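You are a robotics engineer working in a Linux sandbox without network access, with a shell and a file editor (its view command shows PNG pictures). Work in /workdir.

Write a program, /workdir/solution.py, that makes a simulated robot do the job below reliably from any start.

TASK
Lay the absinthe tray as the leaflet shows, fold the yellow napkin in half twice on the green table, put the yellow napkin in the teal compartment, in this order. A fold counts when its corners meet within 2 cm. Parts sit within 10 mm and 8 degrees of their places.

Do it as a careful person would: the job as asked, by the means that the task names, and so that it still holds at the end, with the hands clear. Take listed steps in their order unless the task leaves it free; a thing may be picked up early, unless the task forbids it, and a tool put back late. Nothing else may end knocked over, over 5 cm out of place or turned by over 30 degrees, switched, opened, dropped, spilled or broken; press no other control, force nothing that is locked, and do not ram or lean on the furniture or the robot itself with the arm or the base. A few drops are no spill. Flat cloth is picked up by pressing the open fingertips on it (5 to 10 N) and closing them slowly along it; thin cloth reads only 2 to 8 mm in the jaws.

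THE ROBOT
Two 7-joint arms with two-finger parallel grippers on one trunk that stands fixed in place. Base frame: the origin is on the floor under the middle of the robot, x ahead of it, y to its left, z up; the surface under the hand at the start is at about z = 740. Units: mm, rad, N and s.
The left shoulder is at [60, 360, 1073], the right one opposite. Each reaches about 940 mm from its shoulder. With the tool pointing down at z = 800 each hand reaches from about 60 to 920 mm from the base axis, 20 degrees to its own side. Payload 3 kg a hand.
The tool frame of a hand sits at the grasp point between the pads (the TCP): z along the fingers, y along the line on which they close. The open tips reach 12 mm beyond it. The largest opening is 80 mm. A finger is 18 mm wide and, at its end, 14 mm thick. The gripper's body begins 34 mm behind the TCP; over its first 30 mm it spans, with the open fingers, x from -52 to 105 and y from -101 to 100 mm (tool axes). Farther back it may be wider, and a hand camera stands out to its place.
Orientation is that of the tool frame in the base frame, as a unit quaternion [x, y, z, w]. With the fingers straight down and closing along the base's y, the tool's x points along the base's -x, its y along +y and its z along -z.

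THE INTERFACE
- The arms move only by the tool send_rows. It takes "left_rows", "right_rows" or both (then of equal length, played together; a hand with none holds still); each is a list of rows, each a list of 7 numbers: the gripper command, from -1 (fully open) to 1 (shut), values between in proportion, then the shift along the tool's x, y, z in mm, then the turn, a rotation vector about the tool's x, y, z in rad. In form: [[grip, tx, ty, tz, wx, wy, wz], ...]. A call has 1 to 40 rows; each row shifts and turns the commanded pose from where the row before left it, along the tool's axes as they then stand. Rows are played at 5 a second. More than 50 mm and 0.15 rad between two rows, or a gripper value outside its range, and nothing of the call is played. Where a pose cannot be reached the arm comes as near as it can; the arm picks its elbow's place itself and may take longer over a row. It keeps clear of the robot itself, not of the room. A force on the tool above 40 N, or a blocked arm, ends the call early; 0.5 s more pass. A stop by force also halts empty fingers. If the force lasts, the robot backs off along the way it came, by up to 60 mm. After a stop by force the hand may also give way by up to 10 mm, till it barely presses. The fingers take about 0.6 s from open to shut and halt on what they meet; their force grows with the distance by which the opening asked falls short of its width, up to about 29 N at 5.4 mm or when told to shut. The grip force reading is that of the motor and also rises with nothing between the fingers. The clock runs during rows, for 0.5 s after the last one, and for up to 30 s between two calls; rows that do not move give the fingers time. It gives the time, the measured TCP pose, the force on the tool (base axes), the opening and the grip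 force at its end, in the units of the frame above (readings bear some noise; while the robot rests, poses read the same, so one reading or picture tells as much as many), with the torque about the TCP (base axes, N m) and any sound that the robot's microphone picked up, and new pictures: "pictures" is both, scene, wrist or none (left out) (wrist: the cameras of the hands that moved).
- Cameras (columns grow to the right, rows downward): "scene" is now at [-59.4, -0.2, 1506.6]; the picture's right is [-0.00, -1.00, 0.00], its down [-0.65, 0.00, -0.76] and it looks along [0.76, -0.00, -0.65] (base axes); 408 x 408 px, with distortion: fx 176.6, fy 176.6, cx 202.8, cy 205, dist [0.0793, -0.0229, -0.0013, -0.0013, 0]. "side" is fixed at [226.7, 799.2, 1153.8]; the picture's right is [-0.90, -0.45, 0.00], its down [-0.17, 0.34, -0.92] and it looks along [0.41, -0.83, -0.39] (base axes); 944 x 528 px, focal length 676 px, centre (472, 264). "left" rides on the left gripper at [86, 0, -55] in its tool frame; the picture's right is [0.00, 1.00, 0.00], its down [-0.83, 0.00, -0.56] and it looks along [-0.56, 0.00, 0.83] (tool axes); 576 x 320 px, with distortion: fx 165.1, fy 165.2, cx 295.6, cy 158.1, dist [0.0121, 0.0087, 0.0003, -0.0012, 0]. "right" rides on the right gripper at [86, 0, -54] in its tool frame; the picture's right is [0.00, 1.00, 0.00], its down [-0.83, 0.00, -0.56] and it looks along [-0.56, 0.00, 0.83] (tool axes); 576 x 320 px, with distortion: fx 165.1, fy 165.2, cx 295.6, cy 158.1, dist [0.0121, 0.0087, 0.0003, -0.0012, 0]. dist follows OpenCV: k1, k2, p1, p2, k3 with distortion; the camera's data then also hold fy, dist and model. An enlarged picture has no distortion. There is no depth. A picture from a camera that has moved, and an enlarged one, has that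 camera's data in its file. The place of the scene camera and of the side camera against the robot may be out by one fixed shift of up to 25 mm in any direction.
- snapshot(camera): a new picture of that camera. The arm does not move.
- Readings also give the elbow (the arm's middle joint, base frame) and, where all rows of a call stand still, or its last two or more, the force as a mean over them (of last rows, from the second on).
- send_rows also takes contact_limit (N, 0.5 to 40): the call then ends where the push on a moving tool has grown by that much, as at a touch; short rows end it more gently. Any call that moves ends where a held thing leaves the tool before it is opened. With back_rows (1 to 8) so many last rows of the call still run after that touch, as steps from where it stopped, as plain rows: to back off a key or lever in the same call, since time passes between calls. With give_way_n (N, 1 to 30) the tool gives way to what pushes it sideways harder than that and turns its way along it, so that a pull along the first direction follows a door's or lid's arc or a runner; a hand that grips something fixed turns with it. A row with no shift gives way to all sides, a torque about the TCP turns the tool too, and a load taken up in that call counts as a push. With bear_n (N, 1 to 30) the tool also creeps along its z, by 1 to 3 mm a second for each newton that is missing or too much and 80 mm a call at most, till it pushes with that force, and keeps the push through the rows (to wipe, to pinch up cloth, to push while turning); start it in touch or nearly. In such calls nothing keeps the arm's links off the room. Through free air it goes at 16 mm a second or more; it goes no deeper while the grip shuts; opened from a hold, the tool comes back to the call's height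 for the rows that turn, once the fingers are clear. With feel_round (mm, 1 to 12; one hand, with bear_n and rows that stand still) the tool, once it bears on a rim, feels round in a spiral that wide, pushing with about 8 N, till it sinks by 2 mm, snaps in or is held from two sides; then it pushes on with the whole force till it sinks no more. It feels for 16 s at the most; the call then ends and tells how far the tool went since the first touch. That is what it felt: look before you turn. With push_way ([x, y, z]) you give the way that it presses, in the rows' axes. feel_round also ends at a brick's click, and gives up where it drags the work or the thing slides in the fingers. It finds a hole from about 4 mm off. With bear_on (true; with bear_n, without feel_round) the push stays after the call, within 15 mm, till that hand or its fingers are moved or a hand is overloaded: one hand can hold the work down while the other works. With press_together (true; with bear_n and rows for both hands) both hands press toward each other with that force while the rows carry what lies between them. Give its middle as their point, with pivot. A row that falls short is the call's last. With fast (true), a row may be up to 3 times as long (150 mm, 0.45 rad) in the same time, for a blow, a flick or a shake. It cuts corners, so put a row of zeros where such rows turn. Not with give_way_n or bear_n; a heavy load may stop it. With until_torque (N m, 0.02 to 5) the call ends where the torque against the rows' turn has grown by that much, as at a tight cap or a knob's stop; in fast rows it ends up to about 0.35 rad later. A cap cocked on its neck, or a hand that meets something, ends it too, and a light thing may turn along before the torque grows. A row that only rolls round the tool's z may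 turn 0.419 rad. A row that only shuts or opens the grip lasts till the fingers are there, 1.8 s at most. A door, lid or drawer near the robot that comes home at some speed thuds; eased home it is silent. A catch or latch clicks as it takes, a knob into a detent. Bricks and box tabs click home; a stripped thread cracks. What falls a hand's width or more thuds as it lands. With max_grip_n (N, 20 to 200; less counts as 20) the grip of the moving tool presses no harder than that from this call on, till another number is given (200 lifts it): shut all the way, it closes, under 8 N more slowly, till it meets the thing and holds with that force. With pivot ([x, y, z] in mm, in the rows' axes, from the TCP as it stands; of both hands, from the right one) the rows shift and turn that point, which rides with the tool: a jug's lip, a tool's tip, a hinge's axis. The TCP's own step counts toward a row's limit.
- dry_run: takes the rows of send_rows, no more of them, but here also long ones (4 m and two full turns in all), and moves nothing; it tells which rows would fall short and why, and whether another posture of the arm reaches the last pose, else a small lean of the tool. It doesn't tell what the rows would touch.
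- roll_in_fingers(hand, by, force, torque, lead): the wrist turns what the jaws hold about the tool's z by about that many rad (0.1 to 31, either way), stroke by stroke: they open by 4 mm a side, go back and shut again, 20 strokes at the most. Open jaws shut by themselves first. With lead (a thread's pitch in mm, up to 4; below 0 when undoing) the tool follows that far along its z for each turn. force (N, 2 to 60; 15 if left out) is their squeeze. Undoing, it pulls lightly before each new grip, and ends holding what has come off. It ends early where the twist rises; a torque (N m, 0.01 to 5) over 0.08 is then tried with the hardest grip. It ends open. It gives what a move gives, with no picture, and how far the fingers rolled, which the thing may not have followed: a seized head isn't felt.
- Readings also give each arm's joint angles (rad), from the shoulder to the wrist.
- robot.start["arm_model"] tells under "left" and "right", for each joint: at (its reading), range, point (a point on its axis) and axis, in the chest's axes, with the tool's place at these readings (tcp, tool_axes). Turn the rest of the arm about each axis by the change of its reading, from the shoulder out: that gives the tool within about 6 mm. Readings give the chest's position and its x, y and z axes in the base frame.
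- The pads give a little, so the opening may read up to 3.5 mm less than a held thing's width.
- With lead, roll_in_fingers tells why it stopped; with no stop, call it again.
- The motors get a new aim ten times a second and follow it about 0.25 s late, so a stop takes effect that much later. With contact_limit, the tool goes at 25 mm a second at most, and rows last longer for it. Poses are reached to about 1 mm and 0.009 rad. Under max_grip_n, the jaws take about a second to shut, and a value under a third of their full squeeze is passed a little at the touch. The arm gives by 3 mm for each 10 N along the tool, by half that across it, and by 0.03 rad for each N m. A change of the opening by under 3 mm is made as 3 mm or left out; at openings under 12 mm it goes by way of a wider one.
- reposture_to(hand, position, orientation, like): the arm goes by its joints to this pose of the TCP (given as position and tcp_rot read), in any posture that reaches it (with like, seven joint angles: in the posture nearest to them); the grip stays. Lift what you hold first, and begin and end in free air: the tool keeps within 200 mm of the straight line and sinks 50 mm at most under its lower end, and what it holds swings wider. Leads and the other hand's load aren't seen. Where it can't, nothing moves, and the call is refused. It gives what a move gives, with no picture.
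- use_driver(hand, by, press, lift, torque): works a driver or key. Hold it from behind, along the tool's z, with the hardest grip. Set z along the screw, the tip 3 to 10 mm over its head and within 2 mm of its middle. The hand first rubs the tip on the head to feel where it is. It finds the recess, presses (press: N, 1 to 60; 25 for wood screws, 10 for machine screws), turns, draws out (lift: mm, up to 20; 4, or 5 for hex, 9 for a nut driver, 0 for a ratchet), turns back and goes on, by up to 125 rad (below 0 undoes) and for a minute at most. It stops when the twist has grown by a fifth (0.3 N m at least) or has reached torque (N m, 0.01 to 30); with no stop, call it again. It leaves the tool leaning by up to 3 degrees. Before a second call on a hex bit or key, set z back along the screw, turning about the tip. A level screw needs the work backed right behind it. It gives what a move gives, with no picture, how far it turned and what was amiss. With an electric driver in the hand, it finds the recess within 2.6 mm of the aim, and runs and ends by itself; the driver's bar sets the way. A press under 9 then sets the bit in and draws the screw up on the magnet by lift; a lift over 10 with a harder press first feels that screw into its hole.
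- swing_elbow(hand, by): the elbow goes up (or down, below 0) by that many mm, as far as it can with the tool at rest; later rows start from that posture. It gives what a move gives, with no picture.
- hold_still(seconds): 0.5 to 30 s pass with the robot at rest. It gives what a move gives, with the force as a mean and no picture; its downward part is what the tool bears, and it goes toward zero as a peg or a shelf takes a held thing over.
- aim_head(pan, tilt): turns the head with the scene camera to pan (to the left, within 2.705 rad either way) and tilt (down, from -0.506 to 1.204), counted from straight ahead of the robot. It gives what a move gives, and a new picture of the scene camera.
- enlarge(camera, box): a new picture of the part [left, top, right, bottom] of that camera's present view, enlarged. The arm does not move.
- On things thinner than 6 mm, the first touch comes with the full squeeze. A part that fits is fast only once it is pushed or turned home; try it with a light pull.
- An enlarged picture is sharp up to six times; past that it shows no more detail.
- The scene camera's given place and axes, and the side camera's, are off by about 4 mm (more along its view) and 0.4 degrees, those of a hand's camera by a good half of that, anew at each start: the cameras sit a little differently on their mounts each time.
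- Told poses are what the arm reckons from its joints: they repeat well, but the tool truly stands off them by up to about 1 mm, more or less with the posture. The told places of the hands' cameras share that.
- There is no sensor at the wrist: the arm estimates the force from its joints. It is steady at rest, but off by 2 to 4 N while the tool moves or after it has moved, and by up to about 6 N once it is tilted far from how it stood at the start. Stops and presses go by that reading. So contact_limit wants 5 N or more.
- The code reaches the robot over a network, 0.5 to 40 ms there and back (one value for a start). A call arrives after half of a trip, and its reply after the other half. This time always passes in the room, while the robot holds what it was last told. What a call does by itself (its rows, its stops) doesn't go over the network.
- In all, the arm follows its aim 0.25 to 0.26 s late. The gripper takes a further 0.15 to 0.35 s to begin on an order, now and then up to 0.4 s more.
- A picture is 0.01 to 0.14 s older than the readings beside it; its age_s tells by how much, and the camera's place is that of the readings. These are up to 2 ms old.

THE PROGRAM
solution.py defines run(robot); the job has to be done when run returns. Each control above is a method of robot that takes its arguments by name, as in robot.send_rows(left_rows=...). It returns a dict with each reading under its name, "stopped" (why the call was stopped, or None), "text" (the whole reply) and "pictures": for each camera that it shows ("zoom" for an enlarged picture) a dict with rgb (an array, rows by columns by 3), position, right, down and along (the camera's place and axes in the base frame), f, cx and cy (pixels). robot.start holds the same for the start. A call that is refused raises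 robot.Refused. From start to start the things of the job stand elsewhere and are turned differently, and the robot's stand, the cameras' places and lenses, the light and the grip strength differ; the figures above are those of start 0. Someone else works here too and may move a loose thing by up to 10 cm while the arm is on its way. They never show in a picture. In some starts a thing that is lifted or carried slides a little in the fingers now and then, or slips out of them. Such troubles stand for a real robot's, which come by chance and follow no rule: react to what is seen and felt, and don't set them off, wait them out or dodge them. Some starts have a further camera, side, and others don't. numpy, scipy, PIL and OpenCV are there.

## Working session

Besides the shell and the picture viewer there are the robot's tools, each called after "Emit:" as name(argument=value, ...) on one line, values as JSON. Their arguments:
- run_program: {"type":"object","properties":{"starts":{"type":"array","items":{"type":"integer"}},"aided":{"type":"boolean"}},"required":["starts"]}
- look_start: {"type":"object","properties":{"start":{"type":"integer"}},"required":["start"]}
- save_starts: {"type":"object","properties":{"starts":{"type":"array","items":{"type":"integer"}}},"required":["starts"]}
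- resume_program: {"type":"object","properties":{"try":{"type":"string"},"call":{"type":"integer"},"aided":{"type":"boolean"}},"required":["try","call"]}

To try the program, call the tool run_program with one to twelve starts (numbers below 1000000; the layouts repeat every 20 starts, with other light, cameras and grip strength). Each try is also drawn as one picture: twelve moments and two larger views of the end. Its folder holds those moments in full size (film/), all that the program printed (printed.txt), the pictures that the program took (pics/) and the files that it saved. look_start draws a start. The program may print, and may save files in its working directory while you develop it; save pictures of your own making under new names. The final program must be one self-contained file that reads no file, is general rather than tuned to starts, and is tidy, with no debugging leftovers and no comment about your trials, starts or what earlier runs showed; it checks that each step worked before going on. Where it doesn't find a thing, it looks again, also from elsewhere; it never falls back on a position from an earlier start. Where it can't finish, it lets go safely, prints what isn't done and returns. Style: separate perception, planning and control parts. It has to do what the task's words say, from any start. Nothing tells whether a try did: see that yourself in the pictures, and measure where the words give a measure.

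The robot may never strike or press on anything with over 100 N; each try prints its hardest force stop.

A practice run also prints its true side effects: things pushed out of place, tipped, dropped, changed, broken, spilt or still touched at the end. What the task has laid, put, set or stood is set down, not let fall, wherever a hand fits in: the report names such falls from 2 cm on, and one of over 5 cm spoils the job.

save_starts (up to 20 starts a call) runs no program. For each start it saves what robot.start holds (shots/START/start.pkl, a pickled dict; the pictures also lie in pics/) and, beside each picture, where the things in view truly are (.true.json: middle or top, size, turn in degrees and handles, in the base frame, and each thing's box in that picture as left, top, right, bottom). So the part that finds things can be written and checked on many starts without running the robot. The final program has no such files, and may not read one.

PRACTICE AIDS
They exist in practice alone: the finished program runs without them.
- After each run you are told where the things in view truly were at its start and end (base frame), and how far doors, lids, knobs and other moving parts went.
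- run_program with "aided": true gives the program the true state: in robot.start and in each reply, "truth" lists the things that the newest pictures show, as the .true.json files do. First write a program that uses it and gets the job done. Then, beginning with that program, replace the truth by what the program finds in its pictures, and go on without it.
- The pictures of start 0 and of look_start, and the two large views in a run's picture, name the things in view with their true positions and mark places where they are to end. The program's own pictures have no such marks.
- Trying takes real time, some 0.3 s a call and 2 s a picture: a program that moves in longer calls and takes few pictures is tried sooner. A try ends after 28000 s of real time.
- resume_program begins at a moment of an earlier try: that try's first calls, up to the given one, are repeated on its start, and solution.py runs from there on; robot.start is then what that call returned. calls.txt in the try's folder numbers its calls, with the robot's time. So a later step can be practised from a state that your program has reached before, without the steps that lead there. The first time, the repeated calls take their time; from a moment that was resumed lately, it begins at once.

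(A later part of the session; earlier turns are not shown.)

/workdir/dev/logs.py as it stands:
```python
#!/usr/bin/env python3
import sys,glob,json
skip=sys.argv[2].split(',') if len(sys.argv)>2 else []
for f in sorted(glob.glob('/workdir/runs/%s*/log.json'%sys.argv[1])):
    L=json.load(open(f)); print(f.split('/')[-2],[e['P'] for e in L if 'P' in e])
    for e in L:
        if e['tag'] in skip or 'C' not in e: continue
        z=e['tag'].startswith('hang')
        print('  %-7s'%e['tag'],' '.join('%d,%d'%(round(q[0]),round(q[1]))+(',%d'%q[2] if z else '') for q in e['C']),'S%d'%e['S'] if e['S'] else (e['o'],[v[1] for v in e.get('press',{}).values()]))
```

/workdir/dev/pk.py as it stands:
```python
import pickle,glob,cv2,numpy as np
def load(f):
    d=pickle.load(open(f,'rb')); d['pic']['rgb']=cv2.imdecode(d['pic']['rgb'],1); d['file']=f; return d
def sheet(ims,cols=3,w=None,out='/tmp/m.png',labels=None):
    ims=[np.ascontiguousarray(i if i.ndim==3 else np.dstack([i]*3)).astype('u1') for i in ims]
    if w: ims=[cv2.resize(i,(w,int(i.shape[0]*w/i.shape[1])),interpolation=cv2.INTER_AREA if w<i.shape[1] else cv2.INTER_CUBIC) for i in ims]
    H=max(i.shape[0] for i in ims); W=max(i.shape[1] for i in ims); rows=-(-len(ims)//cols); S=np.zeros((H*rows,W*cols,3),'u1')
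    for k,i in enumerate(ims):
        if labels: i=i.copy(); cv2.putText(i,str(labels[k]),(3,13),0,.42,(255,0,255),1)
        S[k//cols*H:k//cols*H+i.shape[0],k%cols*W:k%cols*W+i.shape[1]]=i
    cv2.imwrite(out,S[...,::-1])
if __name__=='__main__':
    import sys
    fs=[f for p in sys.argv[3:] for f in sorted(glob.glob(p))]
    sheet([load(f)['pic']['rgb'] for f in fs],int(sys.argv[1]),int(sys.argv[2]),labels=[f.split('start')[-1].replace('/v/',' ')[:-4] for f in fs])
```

```bash
cd /workdir; for r in 048 049 050 051 052 053 054 055 056; do python3 dev/logs.py $r 2>/dev/null | grep -v "^  \(push\|clamp\|peel\|str\|gr\|pin\)" | cut -c1-130 | head -64; echo; done | head -330
```

```text
048_start4 []
  hang    5,-6,0 -9,2,1 -2,7,0 6,-3,0 S16
  D       6,-8 -5,2 -2,4 1,1 S15
  y-20    6,-7 -5,2 -2,4 1,1 S14
  y-40    6,-6 -5,2 -2,4 1,1 S14
  y-70    6,-6 -5,2 -2,4 1,1 S14
  y-40    6,-6 -5,2 -2,3 1,1 S13
  y-10    6,-6 -5,2 -2,3 1,1 S13
  y30     6,-7 -5,2 -2,4 1,1 S14
  from40  7,-6 -4,1 -3,4 0,2 S14
  from80  6,5 -3,-4 -3,1 0,-2 S13
  from-40 4,-1 -3,2 -1,4 1,-4 S8
  skim    5,1 -3,0 -2,3 0,-4 S8

049_start104 [5, [[-8.0, -9.0, -9.0], [61.0, 82.0, 106.0], 113], [[752.3, 5.3], 2.6]]
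  f1      154,-6 -149,1 -153,4 148,2 S307
  shut    -27,-15 30,-8 31,-9 -31,-16 ([3.9, 3.5], [9.0, 3.8])
  hang0   8,-9,0 -9,2,1 -7,9,0 8,-2,0 S23
  lay0_60 3,-7 -4,-2 1,5 0,3 S12
  hang1   4,-7,-2 -6,2,1 -2,9,0 3,-4,0 S16
  lay1_60 2,-4 -2,-3 0,5 1,2 S9
  hang2   3,-7,-1 -5,2,1 -2,10,0 4,-4,0 S17
  lay2_60 1,-4 -2,-2 0,5 1,1 S8
  free    1,-4 -2,-2 0,4 1,2 S8
  hang    3,1,-7 3,-1,12 -3,-2,-3 -3,2,-2 S19
  down    18,0 -30,-15 5,-9 7,24 S54
  air     18,-1 -33,-14 5,-9 10,24 S57
049_start119 [11, [[-7.0, -8.0, -8.0], [64.0, 84.0, 105.0], 107], [[752.3, 4.4], 3.5]]
  f1      153,-6 -149,0 -151,4 147,3 S304
  shut    -32,-18 27,-3 25,-4 -34,-19 ([2.9, 2.6], [9.8, 5.3])
  hang0   5,-7,0 -6,2,2 -4,9,-1 4,-4,0 S17
  lay0_60 6,-5 -2,-6 -3,8 -1,3 S16
  hang1   10,-5,0 -7,-2,2 -4,11,-1 1,-4,0 S22
  lay1_60 7,-6 -4,-4 -3,7 -1,3 S16
  hang2   12,-5,-1 -10,-1,3 -4,11,-2 2,-5,0 S22
  lay2_60 7,-6 -3,-4 -4,6 0,4 S16
  free    7,-6 -2,-5 -4,6 0,4 S16
  hang    7,4,-14 8,-10,16 -11,4,-2 -3,2,0 S33
  down    4,-10 2,-8 -7,10 0,7 S22
  air     4,-9 0,-8 -6,10 2,6 S21
049_start19 [10, [[-8.0, -8.0, -9.0], [65.0, 87.0, 110.0], 108], [[752.6, 2.3], 4.1]]
  f1      154,-6 -149,-1 -152,4 147,2 S307
  shut    -32,-18 27,-1 28,-5 -31,-16 ([3.7, 3.1], [8.5, 3.1])
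  hang0   6,-10,0 -7,2,1 -5,9,0 6,-1,0 S21
  lay0_110 7,-5 -4,-6 -2,4 -1,7 S15
  hang1   9,-8,0 -13,0,2 -5,9,-1 9,-2,-1 S23
  lay1_0  7,-10 -4,1 -2,7 0,2 S19
  hang2   8,-8,0 -5,3,1 -3,9,0 0,-4,0 S20
  lay2_0  5,-9 -4,0 -1,8 0,0 S17
  free    5,-8 -4,1 -2,7 0,1 S17
  hang    11,2,-22 -22,0,14 -3,-7,6 14,5,1 S49
  down    20,-8 -31,-9 4,3 7,14 S51
  air     22,-9 -36,-7 6,2 9,14 S58
049_start24 [8, [[-1.0, -0.0, 1.0], [59.0, 79.0, 104.0], 105], [[751.5, 4.4], 4.3]]
  f1      154,-6 -149,2 -154,4 148,0 S307
  shut    -31,-15 28,-5 31,-8 -32,-14 ([3.9, 3.1], [6.2, 3.5])
  hang0   5,-8,0 -7,2,2 -3,7,0 5,-1,0 S16
  lay0_60 5,-2 -4,-5 -1,0 1,7 S12
  hang1   2,-8,0 -6,1,0 0,8,-1 4,-1,0 S16
  lay1_60 6,-2 -4,-7 -4,0 2,8 S17
  hang2   9,-10,0 -7,2,1 -2,10,0 0,-2,0 S22
  lay2_60 4,-3 -4,-6 -2,0 2,9 S16
  free    5,-3 -4,-6 -2,0 2,9 S17
  hang    2,-6,-7 -6,-3,8 1,5,1 3,4,-2 S17
  down    16,-2 -21,-5 3,-3 2,9 S37
  air     16,-2 -22,-4 4,-3 2,9 S37
049_start39 [2, [[2.0, 1.0, 4.0], [58.0, 76.0, 102.0], 104], [[751.8, 2.4], 3.4]]
  f1      154,-7 -148,1 -152,6 145,-1 S306
  shut    -29,-16 25,1 25,-1 -31,-15 ([3.1, 2.0], [7.5, 3.2])
  hang0   10,-5,0 -9,2,3 -10,8,-1 9,-6,0 S23
  lay0_60 7,6 -3,-16 -6,-5 2,15 S30
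  hang1   7,-8,0 -6,1,3 -5,8,-2 4,-2,-1 S20
  lay1_60 6,4 -4,-13 -5,-3 3,13 S26
  hang2   10,-8,0 -8,1,3 -7,9,-2 5,-2,-1 S24
  lay2_60 6,3 -4,-13 -5,-2 3,12 S25
  free    7,5 -4,-15 -6,-4 3,14 S30
  hang    14,-6,-11 -12,4,14 0,2,-4 -2,-1,0 S38
  down    4,7 -12,-7 -5,-10 13,10 S38

050_start104 [5, [[2.0, 3.0, 3.0], [175.0, 139.0, 108.0], 197], [[752.5, 5.8], 2.4]]
  f1      154,-7 -148,3 -152,6 146,-2 S306
  shut    -28,-14 29,-3 30,-5 -29,-13 ([3.3, 2.2], [6.6, 4.5])
  hang0   9,0,-2 -13,-1,3 -5,4,0 9,-2,-1 S23
  free    4,4 -2,-9 -2,-4 0,9 S18
  drag0   2,2 1,-6 -1,-5 -2,9 S15
  drag1   0,0 2,-6 0,-3 -2,9 S16
  drag2   0,-3 0,-6 0,-3 0,12 S17
  in      0,-4 0,-6 -1,-2 1,11 S16
050_start124 [10, [[-1.0, -3.0, -3.0], [178.0, 149.0, 120.0], 207], [[753.0, 2.7], 2.5]]
  f1      153,-6 -149,0 -152,3 148,3 S305
  shut    -29,-14 29,-5 30,-8 -30,-14 ([3.6, 2.9], [10.3, 3.9])
  hang0   8,-6,-1 -10,4,3 -5,7,-1 8,-4,-1 S21
  free    6,-4 -4,0 -3,2 1,3 S11
  drag0   5,-8 -4,4 -3,4 2,0 S15
  drag1   4,-8 -3,5 -2,3 2,1 S15
  drag2   5,-9 -4,5 -2,3 1,0 S17
  in      5,-9 -4,5 -3,4 2,0 S17
050_start144 [3, [[2.0, 0.0, -0.0], [170.0, 141.0, 112.0], 207], [[751.8, 2.0], 2.5]]
  f1      154,-7 -149,2 -153,6 147,0 S307
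  shut    -29,-13 29,-6 31,-10 -30,-13 ([3.4, 2.8], [8.2, 6.1])
  hang0   8,-5,0 -9,5,2 -6,4,0 7,-4,0 S20
  free    7,-2 -3,-1 -3,-1 -1,4 S10
  drag0   7,-4 -4,1 -3,0 0,3 S12
  drag1   6,-6 -3,2 -2,1 -1,4 S12
  drag2   8,-6 -4,1 -4,2 0,4 S15
  in      6,-7 -2,1 -3,2 -1,4 S15
050_start164 [0, [[-2.0, -4.0, -7.0], [173.0, 144.0, 118.0], 201], [[752.4, 3.4], 3.4]]
  f1      155,-6 -148,-1 -153,5 146,2 S307
  shut    -31,-17 26,-2 28,-5 -30,-16 ([3.0, 2.7], [5.5, 2.3])
  hang0   6,-6,-1 -8,2,1 -3,8,0 5,-3,0 S17
  free    3,-5 -3,-4 -2,3 1,6 S11
  drag0   5,-6 -3,-2 -3,3 1,5 S11
  drag1   2,-8 -2,1 -2,3 1,4 S12
  drag2   3,-9 -2,2 -1,4 1,4 S13
  in      4,-9 -3,2 -2,3 1,4 S14
050_start184 [4, [[0.0, -1.0, -2.0], [174.0, 143.0, 114.0], 210], [[752.5, 1.6], 3.1]]
  f1      154,-6 -149,0 -152,3 148,2 S306
  shut    -26,-11 31,-8 33,-11 -29,-12 ([4.7, 2.8], [6.5, 3.8])
  hang0   5,-7,0 -9,1,2 -2,7,-1 5,-1,0 S16
  free    7,-6 -5,-3 -4,6 2,3 S16
  drag0   7,-10 -3,3 -6,6 3,1 S20
  drag1   4,-16 -2,6 -5,8 3,3 S25
  drag2   9,-14 -4,5 -6,6 2,3 S29
  in      10,-13 -5,5 -6,6 1,3 S28
050_start204 [1, [[-0.0, -0.0, -2.0], [170.0, 139.0, 108.0], 206], [[752.0, 4.3], 3.0]]
  f1      154,-7 -149,1 -153,4 148,2 S307
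  shut    -28,-12 30,-5 31,-9 -32,-14 ([3.6, 2.8], [6.5, 3.6])
  hang0   6,-6,0 -8,2,1 -4,8,0 6,-4,0 S17
  free    7,-1 -3,-5 -3,2 -1,4 S11
  drag0   4,-6 -2,2 -2,3 1,1 S10
  drag1   1,-9 -2,3 0,5 2,1 S14
  drag2   0,-11 -2,4 0,5 2,1 S15
  in      -1,-10 -1,4 0,5 1,2 S15
050_start224 [2, [[-1.0, -1.0, -0.0], [171.0, 141.0, 111.0], 210], [[752.6, 2.0], 3.0]]
  f1      155,-6 -149,0 -152,4 146,2 S307
  shut    -30,-15 28,-4 29,-7 -31,-15 ([3.5, 3.5], [9.5, 2.7])
  hang0   4,-7,-1 -6,1,2 -2,6,-1 4,0,0 S15
  free    4,-6 -2,-2 -2,5 1,2 S13
  drag0   4,-8 -1,2 -3,4 1,2 S14
  drag1   2,-16 0,4 -2,8 0,4 S23
  drag2   5,-12 -1,3 -3,6 0,3 S23
  in      4,-12 -1,3 -3,7 0,2 S23
050_start24 [11, [[-2.0, -3.0, -2.0], [167.0, 136.0, 103.0], 205], [[751.9, 2.9], 3.5]]


052_start24 [1, [[384, 736], [380, 740], [385, 741], [386, 736]], 7.0, 3.1]
  f1      154,-6 -149,0 -152,5 147,1 S306
  shut    -32,-22 28,-2 28,-5 -32,-20 ([3.5, 2.7], [6.2, 5.0])
  lay     7,-8 -4,-1 -1,5 -1,4 S15
  free    7,-6 -5,-1 -2,4 0,4 S14
  hangX   6,-7,0 -1,3,4 -3,3,-2 -2,1,-2 S14
  down    9,1 -4,0 -3,-1 -2,-1 S13
  in      6,0 -2,1 -4,2 0,-2 S11
052_start4 [2, [[393, 739], [389, 747], [393, 740], [395, 739]], 0.0, 0.0]
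  f1      154,-8 -150,2 -153,4 149,2 S306
  shut    -27,-13 31,-8 33,-11 -33,-14 ([3.8, 2.5], [7.8, 2.6])
  lay     7,-7 -4,0 -3,3 0,3 S14
  free    7,-6 -5,0 -2,3 0,3 S15
  hangX   7,-6,-2 -5,0,5 -2,3,-1 0,3,-2 S15
  down    7,-6 -5,0 -2,3 0,3 S15
  in      7,-6 -5,0 -2,3 0,3 S15
052_start44 [3, [[379, 738], [377, 738], [383, 739], [405, 741]], 0.0, 0.0]
  f1      154,-7 -148,0 -152,5 146,1 S306
  shut    -27,-13 28,-4 30,-7 -29,-13 ([2.9, 2.6], [8.1, 6.6])
  lay     7,-16 -9,-4 -8,4 10,16 S32
  free    6,-16 -9,-4 -8,4 11,16 S32
  hangX   6,-16,-1 -9,-4,-1 -8,4,0 11,16,2 S32
  down    6,-16 -9,-4 -8,4 11,16 S32
  in      6,-16 -9,-4 -8,4 11,16 S32
052_start64 [0, [[394, 739], [384, 736], [394, 739], [395, 739]], 3.8, 3.0]
  f1      154,-6 -149,0 -152,5 147,2 S306
  shut    -32,-17 26,0 27,-4 -35,-17 ([3.0, 2.7], [7.0, 2.4])
  lay     4,-1 -6,-4 0,4 3,2 S11
  free    4,-1 -6,-4 0,3 3,2 S11
  hangX   3,-3,-3 0,1,9 -2,2,-2 0,0,-4 S13
  down    4,0 -3,0 -1,0 1,0 S14
  in      11,-5 -5,-1 -6,2 0,4 S19


054_start104 [1, [[3.0, 2.0, 1.0], [179.0, 147.0, 116.0], 211], [-14.0, 21.0, 1.0], 3.4, 2.8, [-5.0, 4.0]]
  f1      154,-7 -148,3 -152,6 146,-2 S306
  shut    -29,-17 28,-3 28,-4 -31,-15 ([3.5, 3.9], [7.9, 2.8])
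  lay     3,-7 -3,-2 0,4 0,4 S11
  free    3,-7 -3,-2 0,4 0,5 S12
  hangX   6,-6,-1 0,1,6 -2,3,-2 -3,2,-3 S12
  down    8,2 -1,0 -4,-1 -3,-1 S12
  in      11,-2 -4,-2 -6,3 -2,1 S18
054_start124 [2, [[3.0, 1.0, 2.0], [175.0, 144.0, 106.0], 211], [-16.0, 19.0, 1.0], 2.9, 2.5, [-3.0, 7.0]]
  f1      154,-7 -148,0 -153,5 147,1 S307
  shut    -29,-15 28,-6 31,-9 -29,-13 ([3.2, 2.9], [8.3, 6.0])
  lay     4,2 -5,-9 -3,-4 3,12 S22
  free    4,2 -6,-9 -3,-5 4,12 S22
  hangX   1,-1,-8 4,-3,9 1,-1,8 -6,5,-9 S21
  down    1,0 4,2 2,0 -7,-2 S21
  in      4,0 3,-3 3,-4 -9,6 S16
054_start144 [4, [[2.0, 1.0, 1.0], [171.0, 139.0, 107.0], 205], [-11.0, -0.0, 3.0], 2.0, 2.0, [-31.0, -20.0]]
  f1      154,-8 -149,1 -152,6 147,1 S306
  shut    -30,-14 28,-4 31,-7 -30,-14 ([3.4, 2.5], [8.7, 5.4])
  lay     5,-2 -3,-4 -1,-2 -1,8 S14
  free    5,-2 -3,-4 -1,-2 0,8 S14
  hangX   -5,-60,-130 13,54,135 12,53,128 -20,-48,-132 S289
  down    57,78 -52,-72 -50,-72 45,67 S187
  in      53,85 -48,-80 -46,-79 41,74 S194
054_start164 [0, [[-3.0, -5.0, -3.0], [174.0, 147.0, 111.0], 205], [-8.0, -2.0, 2.0], 1.9, 1.9, [-30.0, -15.0]]
  f1      154,-6 -148,1 -153,5 147,1 S307
  shut    -29,-18 28,-2 30,-5 -31,-16 ([3.4, 2.7], [7.2, 6.7])
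  lay     4,0 -4,-5 -1,-3 1,8 S14
  free    4,0 -4,-5 0,-3 1,8 S14
  hangX   -2,-61,-130 13,53,137 12,52,127 -23,-44,-134 S290
  down    25,43 -21,-43 -19,-43 15,44 S100
  in      19,53 -16,-55 -12,-51 9,53 S113
054_start24 [3, [[-4.0, -2.0, 0.0], [158.0, 120.0, 89.0], 195], [-5.0, -4.0, 1.0], 2.0, 2.0, [-38.0, -21.0]]
  f1      155,-5 -148,1 -153,3 147,1 S308
  shut    -29,-15 28,-5 31,-7 -32,-14 ([3.9, 3.1], [8.9, 2.4])
  lay     4,3 -5,-10 -2,-7 3,14 S25
  free    4,3 -5,-10 -2,-7 4,14 S26
  hangX   -7,-60,-131 12,53,138 12,53,127 -17,-46,-134 S293
  down    4,35 4,-39 4,-39 -12,44 S85
  in      0,39 8,-45 7,-42 -15,48 S95
054_start4 [8, [[-1.0, -0.0, 1.0], [169.0, 138.0, 104.0], 206], [-13.0, 0.0, 1.0], 2.5, 2.3, [-1.0, -16.0]]
  f1      154,-6 -149,0 -152,5 147,1 S306
  shut    -29,-17 28,-2 28,-5 -32,-17 ([3.2, 2.5], [8.0, 3.1])
  lay     6,-5 -6,-3 -1,0 1,8 S13
  free    6,-5 -6,-3 -1,0 1,7 S13
  hangX   6,-6,-5 -1,2,8 -1,2,1 -3,2,-3 S17
  down    7,2 -3,-1 -1,0 -4,-1 S16
  in      11,-3 -4,-2 -1,2 -6,3 S17
054_start44 [7, [[-1.0, -4.0, -4.0], [174.0, 144.0, 108.0], 202], [-9.0, -2.0, 3.0], 2.0, 1.7, [-34.0, -22.0]]
  f1      154,-7 -148,0 -152,5 146,1 S306
  shut    -27,-13 28,-4 30,-7 -29,-13 ([2.9, 2.6], [8.1, 6.6])
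  lay     4,-1 -2,-6 -2,-2 0,9 S17
  free    4,0 -1,-6 -2,-3 0,9 S16
  hangX   -14,-59,-130 20,51,135 18,53,125 -24,-45,-131 S290
  down    62,79 -53,-68 -54,-69 45,57 S187
  in      60,83 -50,-73 -52,-71 43,62 S192
054_start64 [5, [[-0.0, -4.0, -1.0], [159.0, 131.0, 95.0], 202], [-15.0, 13.0, 0.0], 2.7, 2.3, [-31.0, -18.0]]
  f1      154,-6 -149,0 -152,5 147,2 S306
  shut    -32,-17 26,0 27,-4 -35,-17 ([3.0, 2.7], [7.0, 2.4])
  lay     7,4 -7,-8 -5,-8 5,12 S23
  free    7,4 -7,-8 -5,-8 5,13 S24
  hangX   2,-62,-130 4,58,134 6,54,131 -12,-50,-136 S292
  down    18,33 -11,-40 -5,-38 -2,46 S90
  in      11,46 -3,-52 0,-53 -8,59 S112

055_start104 [11, [[2.0, 3.0, 3.0], [182.0, 144.0, 114.0], 211], [[89, 27, 5, 1], [-36.0, -0.0, 1.0]], 4.2, 3.3, [19.0, 29.0]]
  f1      154,-7 -148,3 -152,6 146,-2 S306
  shut    -29,-17 28,-3 28,-4 -31,-15 ([3.5, 3.9], [7.9, 2.8])
  hang0   5,-8,-2 -6,1,2 -2,8,0 3,-1,-1 S17
  lay     2,-8 0,-3 -1,8 -2,2 S16
  free    4,-8 -1,-2 -2,8 0,2 S17
  hangX   5,-7,1 2,-1,3 -4,5,-1 -3,2,-2 S15
  down    9,1 1,2 -6,-2 -4,-2 S16
  in      17,-2 -3,4 -10,0 -4,-1 S26
055_start124 [1, [756.6, 2.7], [[1.0, 1.0, 1.0], [183.0, 152.0, 117.0], 212], [[104, 24, 1], [-34.0, 0.0, 1.0]], 3.2, 3.2, [15.0, 
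  f1      153,-6 -149,0 -152,3 148,3 S305
  shut    -29,-14 29,-5 30,-8 -30,-14 ([3.6, 2.9], [10.3, 3.9])
  hang0   7,-8,0 -7,4,2 -5,8,-1 6,-4,-1 S20
  lay     8,-6 -4,-2 -4,2 0,5 S14
  free    8,-5 -4,-2 -4,2 0,5 S13
  hangX   6,-6,-6 0,2,9 -2,2,1 -3,2,-4 S18
  down    8,1 -4,1 -2,-1 -3,-1 S18
  in      10,3 -3,-3 -4,0 -3,0 S14
055_start144 [10, [[-3.0, -1.0, 1.0], [176.0, 139.0, 103.0], 207], [[80, 17, 0], [-36.0, 0.0, 1.0]], 4.5, 3.6, [16.0, -1.0]]
  f1      154,-8 -149,2 -152,6 147,0 S305
  shut    -27,-13 29,-7 30,-9 -29,-14 ([3.4, 3.4], [8.9, 3.8])
  hang0   5,-7,0 -7,4,0 -3,4,0 5,-1,0 S17
  lay     8,-7 -6,1 -3,2 1,4 S15
  free    9,-7 -7,1 -4,3 2,4 S18
  hangX   7,-9,-4 -3,5,7 -3,2,1 -2,2,-4 S21
  down    13,2 -6,0 -4,-1 -3,-2 S23
  in      12,4 -7,-3 -4,-1 -1,1 S20
055_start164 [7, [[-3.0, -2.0, 1.0], [178.0, 144.0, 109.0], 210], [[98, 20, -1], [-36.0, 0.0, 1.0]], 4.6, 3.4, [16.0, 10.0]]
  f1      154,-6 -148,1 -153,5 147,1 S307
  shut    -29,-18 28,-2 30,-5 -31,-16 ([3.4, 2.7], [7.2, 6.7])
  hang0   4,-7,0 -7,4,0 -1,6,0 4,-3,-1 S15
  lay     5,-6 -3,-1 -1,5 0,3 S12
  free    5,-6 -4,-1 -1,5 0,3 S12
  hangX   5,-7,-2 0,3,6 -3,2,-2 -2,2,-1 S14
  down    9,1 -4,1 -4,-1 -1,-1 S15
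  in      10,0 -2,-1 -5,2 -2,-1 S14
055_start184 [5, [755.7, 6.1], [[1.0, 2.0, 3.0], [185.0, 151.0, 116.0], 213], [[101, 30, 2], [-25.0, -2.0, 1.0]], 3.4, 3.1, [3.0, 
  f1      154,-7 -148,2 -153,6 146,0 S307
  shut    -29,-14 30,-6 32,-10 -29,-13 ([3.7, 2.8], [7.5, 3.6])
  hang0   5,-8,0 -8,3,1 -2,7,0 5,-2,0 S17
  lay     6,-3 -2,-2 -2,3 -2,2 S10
  free    6,-4 -2,-2 -3,3 -1,3 S11
  hangX   4,-6,0 1,1,3 -3,3,-1 -2,2,-2 S11
  down    8,1 -1,0 -4,-1 -2,0 S12
  in      8,-2 -1,2 -4,0 -2,0 S12
055_start204 [0, [755.8, 3.6], [[-5.0, 0.0, 1.0], [169.0, 126.0, 92.0], 201], [[103, 13, 1], [-35.0, 0.0, 1.0]], 3.2, 3.2, [8.0, 1
  f1      154,-6 -149,1 -154,3 149,2 S307
  shut    -29,-14 30,-7 32,-9 -32,-15 ([3.6, 2.7], [8.1, 4.6])
  hang0   7,-5,0 -8,4,0 -5,4,0 6,-3,0 S17
  lay     5,-4 -4,0 -2,0 1,4 S10
  free    5,-4 -5,-1 -2,0 2,4 S10
  hangX   5,-6,-9 1,1,9 -2,3,4 -4,3,-5 S20
  down    9,2 -1,0 -3,0 -4,-1 S22
  in      6,6 1,-2 0,-4 -7,0 S13
055_start224 [3, [[-5.0, -2.0, 0.0], [185.0, 149.0, 112.0], 211], [[95, 23, -1], [-36.0, 0.0, 2.0]], 3.2, 3.0, [14.0, 13.0]]
  f1      154,-7 -149,1 -153,4 148,2 S307
  shut    -28,-13 31,-10 33,-12 -29,-13 ([3.8, 3.5], [7.8, 0.5])
  hang0   4,-7,-1 -8,3,2 0,5,0 4,-1,-1 S16
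  lay     7,-8 -5,2 -2,4 0,2 S15
  free    7,-8 -5,2 -2,4 0,2 S16
  hangX   7,-8,-7 0,2,8 -2,3,1 -4,3,-2 S19
  down    11,2 -4,0 -4,-1 -4,-1 S21
  in      10,4 -5,0 -3,0 -2,-4 S20
055_start24 [4, [755.3, 5.5], [[8.0, 6.0, 3.0], [141.0, 112.0, 84.0], 199], [[102, 10, 1], [-35.0, 0.0, 1.0]], 3.5, 3.1, [17.0, 18
```

```bash
cd /workdir; python3 dev/pk.py 4 380 'runs/059*/v/*held.pkl' 'runs/061_start264/v/*lay*'; grep -h "NAP held" runs/059*/log.txt | cut -c1-70
```

```text
NAP held S 18.7 [[7,-10,-1],[-4,0,1],[-2,7,0],[0,3,-1]] at [384.,31.5,
NAP held S 18.1 [[5,-8,-1],[-2,0,1],[-3,8,1],[0,0,-1]] at [382.5,36.,7
NAP held S 9.8 [[5,-4,-1],[-4,-2,1],[-2,1,0],[1,5,-1]] at [484.5,73.,7
NAP held S 12.2 [[4,-7,-1],[-5,1,1],[-1,3,0],[2,2,-1]] at [433.5,-46.8
NAP held S 18.7 [[7,-9,-1],[-4,0,1],[-2,7,0],[0,1,-1]] at [432.5,134.,
NAP held S 20.4 [[7,-9,-1],[-3,1,1],[-4,8,0],[0,0,-1]] at [431.,136.8,
NAP held S 14.9 [[4,-8,-1],[-3,0,1],[-2,6,0],[1,2,-1]] at [334.2,-68.5
NAP held S 14.6 [[6,-7,-1],[-4,0,1],[-1,5,0],[-1,2,-1]] at [531.,-60.5
NAP held S 17.1 [[4,-8,-1],[-1,-5,1],[-3,7,0],[0,6,0]] at [483.,114.2,
NAP held S 19.4 [[6,-8,-1],[-1,-4,1],[-4,8,0],[-1,4,-1]] at [482.2,113
NAP held S 13.0 [[4,-6,-1],[-3,-2,1],[-1,6,0],[1,2,-1]] at [475.8,41.,
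```

View /tmp/m.png

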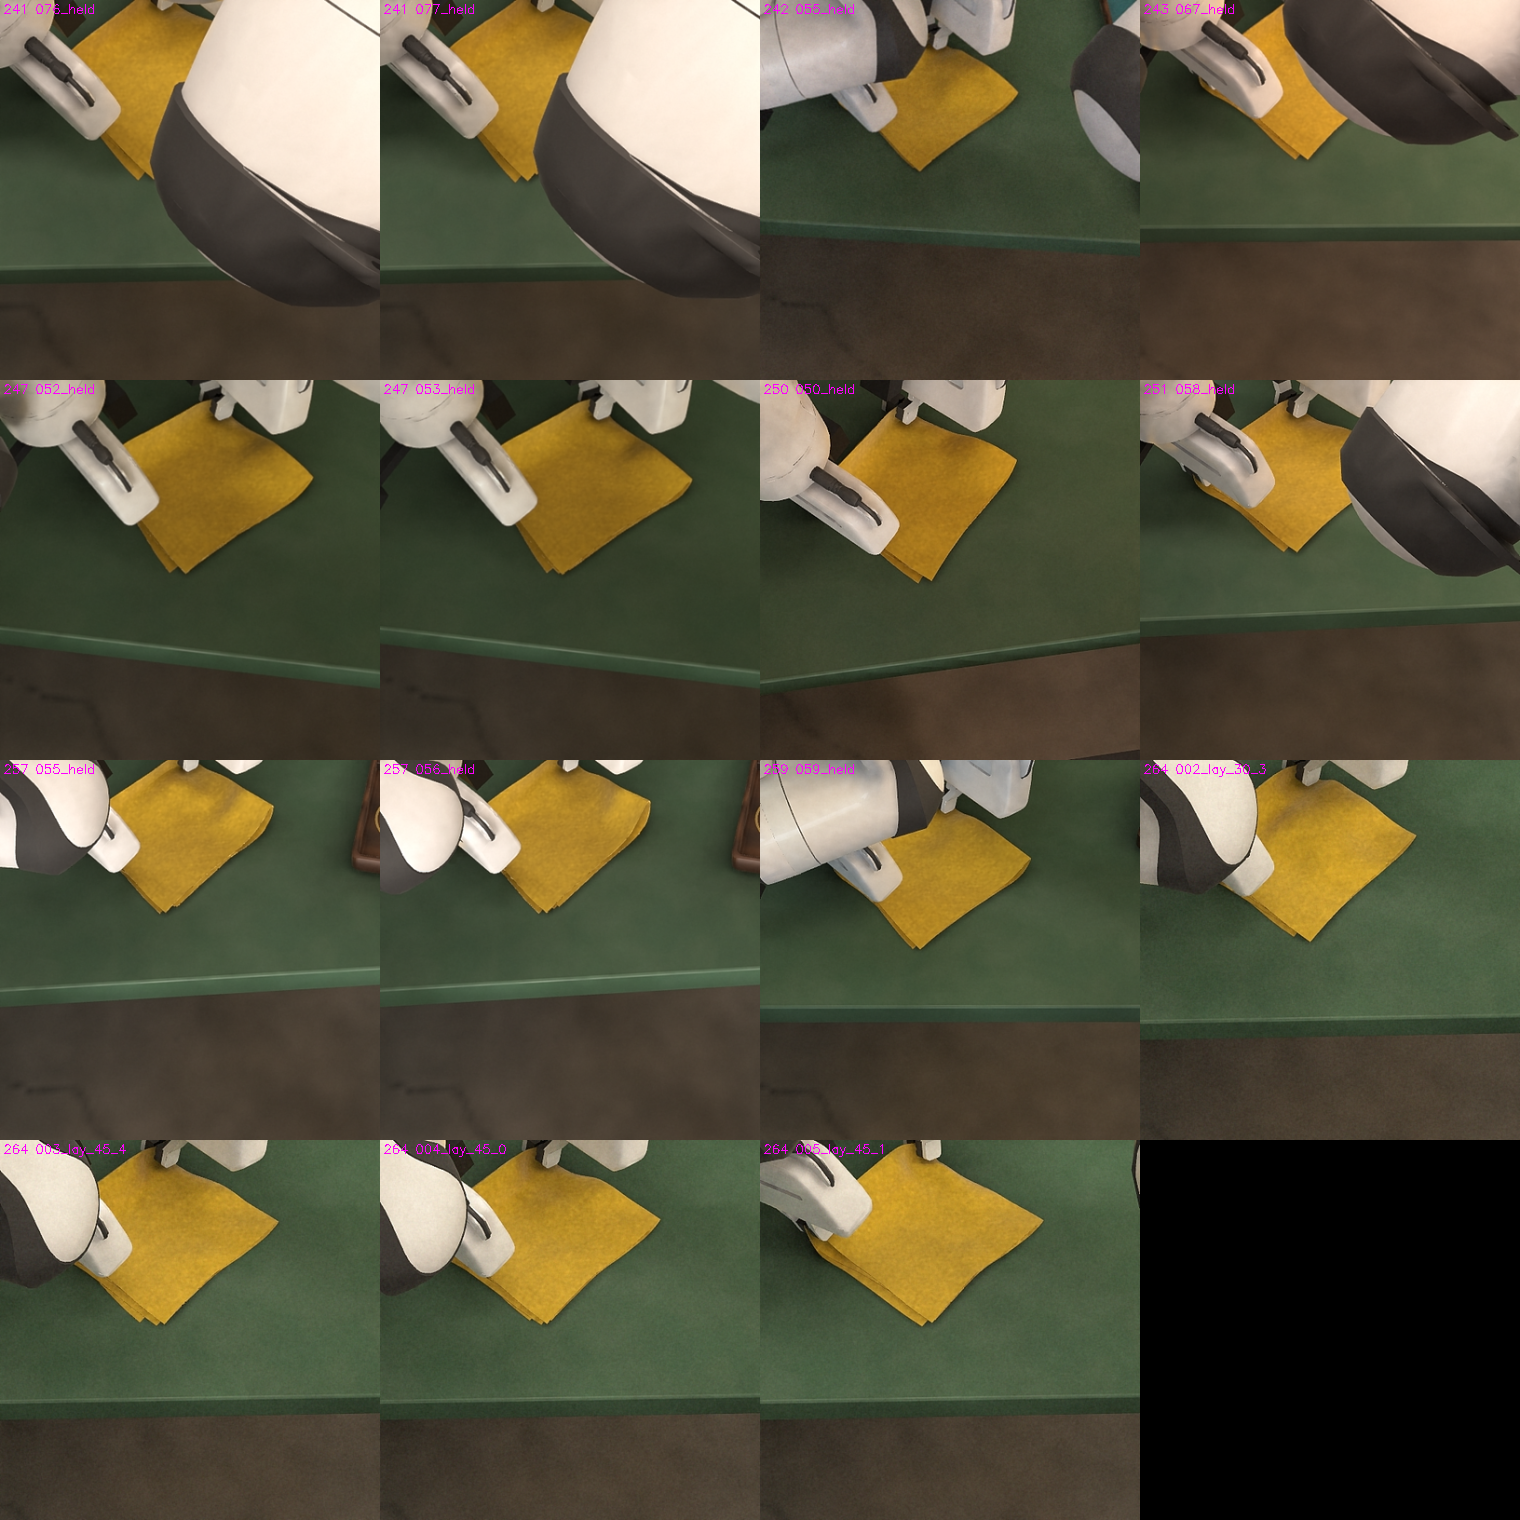

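```bash
cd /workdir; for s in 241 242 243 247 250 251 257 259; do echo $s; grep -h "NAP \(strip\|folded\|over\|hangX\|end\)\|clamp\|tray laying" runs/059_start$s/log.txt | cut -c1-120; done; for r in 055 056; do python3 dev/logs.py $r 2>/dev/null | grep  "^0\|free\|hangX\|down\| in " | cut -c1-190 ; done
```

```text
241
NAP strip S 305.7 [[154,-6,1],[-148,-1,0],[-151,5,0],[145,1,0]] at [432.2,70.,741.2] open 79.8 30.2 t 413.2
NAP folded S 18.1 [[5,-8,-1],[-2,-1,1],[-3,8,1],[1,1,-1]] at [382.2,36.,742.] open 30.2 80.0 t 486.5
NAP over S 18.3 [[5,-8,-2],[-3,0,1],[-3,8,1],[1,0,-1]] at [291.2,31.8,741.8] open 30.2 80.0 t 502.5
clamp lean 32 open 7.5
tray laying [36.8,-29.2,28.,2.4,0.,0.] [563.7,-192.9,990.,-0.6,0.,0.]
NAP hangX S 17.2 [[3,10,1],[-2,-4,5],[-2,-6,-5],[1,1,-2]] at [565.2,-193.,1000.8] open 30.2 3.2 t 523.5
NAP end S 24.1 [[8,9,8],[-10,-1,-4],[-3,-7,-2],[5,-1,-1]] at [438.,-381.2,751.2] open 30.2 80.0 t 536.6
242
NAP strip S 308.5 [[155,-6,0],[-148,0,0],[-153,4,0],[147,2,0]] at [530.8,109.2,741.5] open 79.6 30.4 t 319.2
NAP folded S 9.8 [[5,-4,-1],[-4,-2,1],[-2,1,0],[1,5,-1]] at [483.5,73.,741.8] open 30.4 79.8 t 382.6
NAP over S 10.2 [[5,-4,-1],[-4,-3,1],[-2,1,1],[1,6,0]] at [385.,65.,741.2] open 30.4 79.8 t 399.4
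clamp lean 32 open 4.7
tray laying [-36.8,-29.2,28.,0.8,0.,0.] [770.4,-138.2,990.,2.5,0.,0.]
NAP hangX S 14.6 [[-2,-4,-3],[2,-1,9],[0,2,0],[0,3,-5]] at [769.,-137.8,1008.2] open 30.4 3.6 t 421.6
NAP end S 10.0 [[-3,-5,-1],[-2,1,1],[1,1,0],[4,3,-1]] at [632.5,-314.8,747.8] open 30.4 80.1 t 436.5
243
NAP strip S 307.1 [[154,-7,1],[-148,1,0],[-153,5,0],[147,1,0]] at [482.,68.8,741.2] open 79.8 30.0 t 345.7
NAP folded S 11.4 [[4,-6,-1],[-4,1,1],[-1,4,0],[1,2,-1]] at [433.5,-46.5,741.8] open 29.4 80.0 t 408.2
NAP over S 12.4 [[4,-7,-2],[-5,1,2],[-1,4,0],[2,2,0]] at [343.2,-68.8,741.5] open 29.4 80.0 t 424.8
clamp lean 32 open 3.6
tray laying [-36.8,-29.2,28.,0.8,0.,0.] [779.3,-247.6,990.,2.5,0.,0.]
NAP hangX S 13.2 [[-2,-7,0],[1,2,6],[1,5,-4],[0,0,-4]] at [777.8,-246.8,1000.5] open 29.4 3.1 t 447.2
NAP end S 14.0 [[-6,-6,-1],[1,3,1],[4,4,0],[1,0,0]] at [652.,-425.,748.] open 29.4 79.8 t 463.1
247
NAP strip S 305.6 [[154,-6,0],[-150,0,0],[-152,4,0],[147,2,0]] at [482.5,230.,741.] open 79.8 30.4 t 240.8
NAP strip S 305.6 [[154,-6,0],[-150,0,0],[-152,4,0],[147,2,0]] at [482.5,230.,741.] open 80.0 79.7 t 274.5
NAP strip S 305.6 [[154,-6,0],[-150,0,0],[-152,4,0],[147,2,0]] at [482.5,230.,741.] open 80.0 79.7 t 310.4
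NAP folded S 19.4 [[7,-8,-1],[-4,1,1],[-3,8,0],[0,-1,-1]] at [430.5,136.2,741.8] open 30.0 80.0 t 386.1
NAP over S 19.1 [[8,-7,-1],[-4,0,2],[-5,7,1],[0,0,-1]] at [335.,162.5,741.2] open 30.0 80.0 t 402.5
clamp lean 32 open 6.6
tray laying [36.8,-29.2,28.,2.4,0.,0.] [410.4,-329.2,990.,1.7,0.,0.]
NAP hangX S 18.3 [[6,-8,-3],[0,3,5],[-5,6,-2],[-1,-1,0]] at [408.,-328.,1011.] open 30.0 3.2 t 427.2
NAP end S 26.6 [[1,-16,2],[8,9,-2],[-7,9,0],[-3,-2,0]] at [639.5,-306.2,748.5] open 30.0 80.0 t 446.3
250
NAP strip S 305.6 [[154,-5,1],[-149,0,0],[-151,5,0],[146,1,0]] at [380.5,48.2,741.2] open 79.8 30.0 t 290.0
NAP folded S 15.8 [[5,-8,-1],[-4,0,1],[-2,6,0],[0,1,-1]] at [333.8,-68.2,741.8] open 30.2 80.0 t 354.0
NAP over S 14.9 [[5,-7,-2],[-4,-1,2],[-2,6,1],[0,2,0]] at [234.2,-59.8,741.2] open 30.2 80.0 t 370.7
clamp lean 22 open 4.0
tray laying [36.8,-29.2,28.,2.4,0.,0.] [362.2,-468.1,990.,0.9,0.,0.]
NAP hangX S 20.8 [[7,-2,-8],[-2,3,10],[-3,0,-1],[-2,0,-2]] at [361.5,-467.8,1010.8] open 30.2 3.6 t 393.6
NAP end S 33.6 [[9,-15,5],[-1,16,-3],[-6,4,-2],[-2,-4,-1]] at [545.5,-602.2,749.8] open 30.2 79.8 t 406.0
251
NAP strip S 304.2 [[153,-6,0],[-149,-1,0],[-151,4,0],[146,3,0]] at [581.5,67.5,741.] open 79.5 30.4 t 346.9
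NAP folded S 15.3 [[7,-8,-1],[-4,-1,1],[-2,5,0],[-1,3,-1]] at [530.5,-61.2,741.8] open 30.1 80.0 t 415.1
NAP over S 15.2 [[8,-6,-2],[-4,-1,2],[-2,5,0],[-1,3,0]] at [436.,-32.,741.5] open 30.1 80.0 t 431.6
clamp lean 32 open 6.4
tray laying [-36.8,-29.2,28.,0.8,0.,0.] [638.2,-604.6,990.,-0.6,0.,0.]
NAP hangX S 17.0 [[4,11,-2],[-2,-3,5],[-1,-5,-1],[-1,-3,-1]] at [637.5,-604.8,1008.2] open 30.1 3.2 t 457.7
NAP end S 21.6 [[5,14,-1],[-2,-5,1],[-4,-6,1],[1,-3,-1]] at [761.8,-416.8,748.] open 30.1 80.0 t 469.8
257
NAP strip S 306.5 [[155,-7,1],[-148,1,0],[-151,7,0],[145,-1,0]] at [531.2,206.8,741.2] open 79.7 30.1 t 311.8
NAP strip S 306.5 [[155,-7,1],[-148,1,0],[-151,7,0],[145,-1,0]] at [531.2,206.8,741.2] open 79.7 80.0 t 345.4
NAP folded S 18.7 [[6,-8,-1],[-1,-4,1],[-3,8,0],[-1,4,-1]] at [481.8,114.,741.8] open 29.9 79.9 t 425.2
259
NAP strip S 306.5 [[154,-7,1],[-148,1,0],[-152,6,0],[146,0,0]] at [531.2,68.8,741.2] open 79.9 30.3 t 335.1
055_start104 [11, [[2.0, 3.0, 3.0], [182.0, 144.0, 114.0], 211], [[89, 27, 5, 1], [-36.0, -0.0, 1.0]], 4.2, 3.3, [19.0, 29.0]]
  free    4,-8 -1,-2 -2,8 0,2 S17
  hangX   5,-7,1 2,-1,3 -4,5,-1 -3,2,-2 S15
  down    9,1 1,2 -6,-2 -4,-2 S16
  in      17,-2 -3,4 -10,0 -4,-1 S26
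055_start124 [1, [756.6, 2.7], [[1.0, 1.0, 1.0], [183.0, 152.0, 117.0], 212], [[104, 24, 1], [-34.0, 0.0, 1.0]], 3.2, 3.2, [15.0, 4.0]]
  free    8,-5 -4,-2 -4,2 0,5 S13
  hangX   6,-6,-6 0,2,9 -2,2,1 -3,2,-4 S18
  down    8,1 -4,1 -2,-1 -3,-1 S18
  in      10,3 -3,-3 -4,0 -3,0 S14
055_start144 [10, [[-3.0, -1.0, 1.0], [176.0, 139.0, 103.0], 207], [[80, 17, 0], [-36.0, 0.0, 1.0]], 4.5, 3.6, [16.0, -1.0]]
  free    9,-7 -7,1 -4,3 2,4 S18
  hangX   7,-9,-4 -3,5,7 -3,2,1 -2,2,-4 S21
  down    13,2 -6,0 -4,-1 -3,-2 S23
  in      12,4 -7,-3 -4,-1 -1,1 S20
055_start164 [7, [[-3.0, -2.0, 1.0], [178.0, 144.0, 109.0], 210], [[98, 20, -1], [-36.0, 0.0, 1.0]], 4.6, 3.4, [16.0, 10.0]]
  free    5,-6 -4,-1 -1,5 0,3 S12
  hangX   5,-7,-2 0,3,6 -3,2,-2 -2,2,-1 S14
  down    9,1 -4,1 -4,-1 -1,-1 S15
  in      10,0 -2,-1 -5,2 -2,-1 S14
055_start184 [5, [755.7, 6.1], [[1.0, 2.0, 3.0], [185.0, 151.0, 116.0], 213], [[101, 30, 2], [-25.0, -2.0, 1.0]], 3.4, 3.1, [3.0, -7.0]]
  free    6,-4 -2,-2 -3,3 -1,3 S11
  hangX   4,-6,0 1,1,3 -3,3,-1 -2,2,-2 S11
  down    8,1 -1,0 -4,-1 -2,0 S12
  in      8,-2 -1,2 -4,0 -2,0 S12
055_start204 [0, [755.8, 3.6], [[-5.0, 0.0, 1.0], [169.0, 126.0, 92.0], 201], [[103, 13, 1], [-35.0, 0.0, 1.0]], 3.2, 3.2, [8.0, 10.0]]
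  free    5,-4 -5,-1 -2,0 2,4 S10
  hangX   5,-6,-9 1,1,9 -2,3,4 -4,3,-5 S20
  down    9,2 -1,0 -3,0 -4,-1 S22
  in      6,6 1,-2 0,-4 -7,0 S13
055_start224 [3, [[-5.0, -2.0, 0.0], [185.0, 149.0, 112.0], 211], [[95, 23, -1], [-36.0, 0.0, 2.0]], 3.2, 3.0, [14.0, 13.0]]
  free    7,-8 -5,2 -2,4 0,2 S16
  hangX   7,-8,-7 0,2,8 -2,3,1 -4,3,-2 S19
  down    11,2 -4,0 -4,-1 -4,-1 S21
  in      10,4 -5,0 -3,0 -2,-4 S20
055_start24 [4, [755.3, 5.5], [[8.0, 6.0, 3.0], [141.0, 112.0, 84.0], 199], [[102, 10, 1], [-35.0, 0.0, 1.0]], 3.5, 3.1, [17.0, 18.0]]
  free    7,-6 -4,-2 -3,4 0,3 S14
  hangX   4,-6,-5 2,0,7 -3,3,0 -3,2,-1 S14
  down    8,1 0,2 -7,-1 -1,-1 S15
  in      8,2 -2,0 -6,-1 0,-2 S15
055_start4 [6, [[-5.0, -7.0, -5.0], [180.0, 152.0, 117.0], 209], [[98, 22, -1], [-36.0, 0.0, 2.0]], 3.2, 3.1, [19.0, 0.0]]
  free    6,-8 -6,2 -3,4 2,1 S16
  hangX   8,-9,-9 -3,5,11 -3,3,3 -2,1,-4 S27
  down    12,2 -7,0 -5,-1 0,-1 S28
  in      11,6 -5,-3 -5,-2 -1,0 S18
055_start44 [8, [756.3, 3.2], [[-6.0, -11.0, -14.0], [172.0, 139.0, 112.0], 187], [[100, 43, 1], [-35.0, 0.0, -1.0]], 3.8, 3.2, [24.0, 9.0]]
  free    19,-9 -14,-4 -22,9 18,4 S44
  hangX   16,-13,-9 -5,9,14 -19,9,9 8,-5,-15 S45
  down    17,7 -15,5 -8,-18 6,5 S39
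  in      18,6 0,4 -18,-8 -1,-1 S42
055_start64 [9, [755.9, 2.5], [[-4.0, -5.0, -4.0], [175.0, 141.0, 110.0], 207], [[86, 21, -1], [-37.0, 0.0, 0.0]], 3.0, 2.7, [10.0, -3.0]]
  free    8,-6 -5,-3 -5,6 3,3 S17
  hangX   7,-8,-9 0,2,12 -5,5,3 -2,1,-6 S24
  down    12,2 -3,1 -8,-3 -1,-1 S25
  in      12,5 -4,-5 -8,-3 -1,2 S21
055_start84 [2, [[-6.0, -7.0, -4.0], [186.0, 156.0, 117.0], 209], [[98, 25, 1], [-34.0, 0.0, 2.0]], 3.6, 3.2, [15.0, 8.0]]
  free    6,-8 -5,1 -2,5 1,2 S15
  hangX   6,-7,1 0,2,4 -5,5,-2 -1,1,-2 S16
  down    9,2 -2,0 -6,-2 -1,0 S15
  in      10,0 -3,0 -6,1 -1,-2 S16
```

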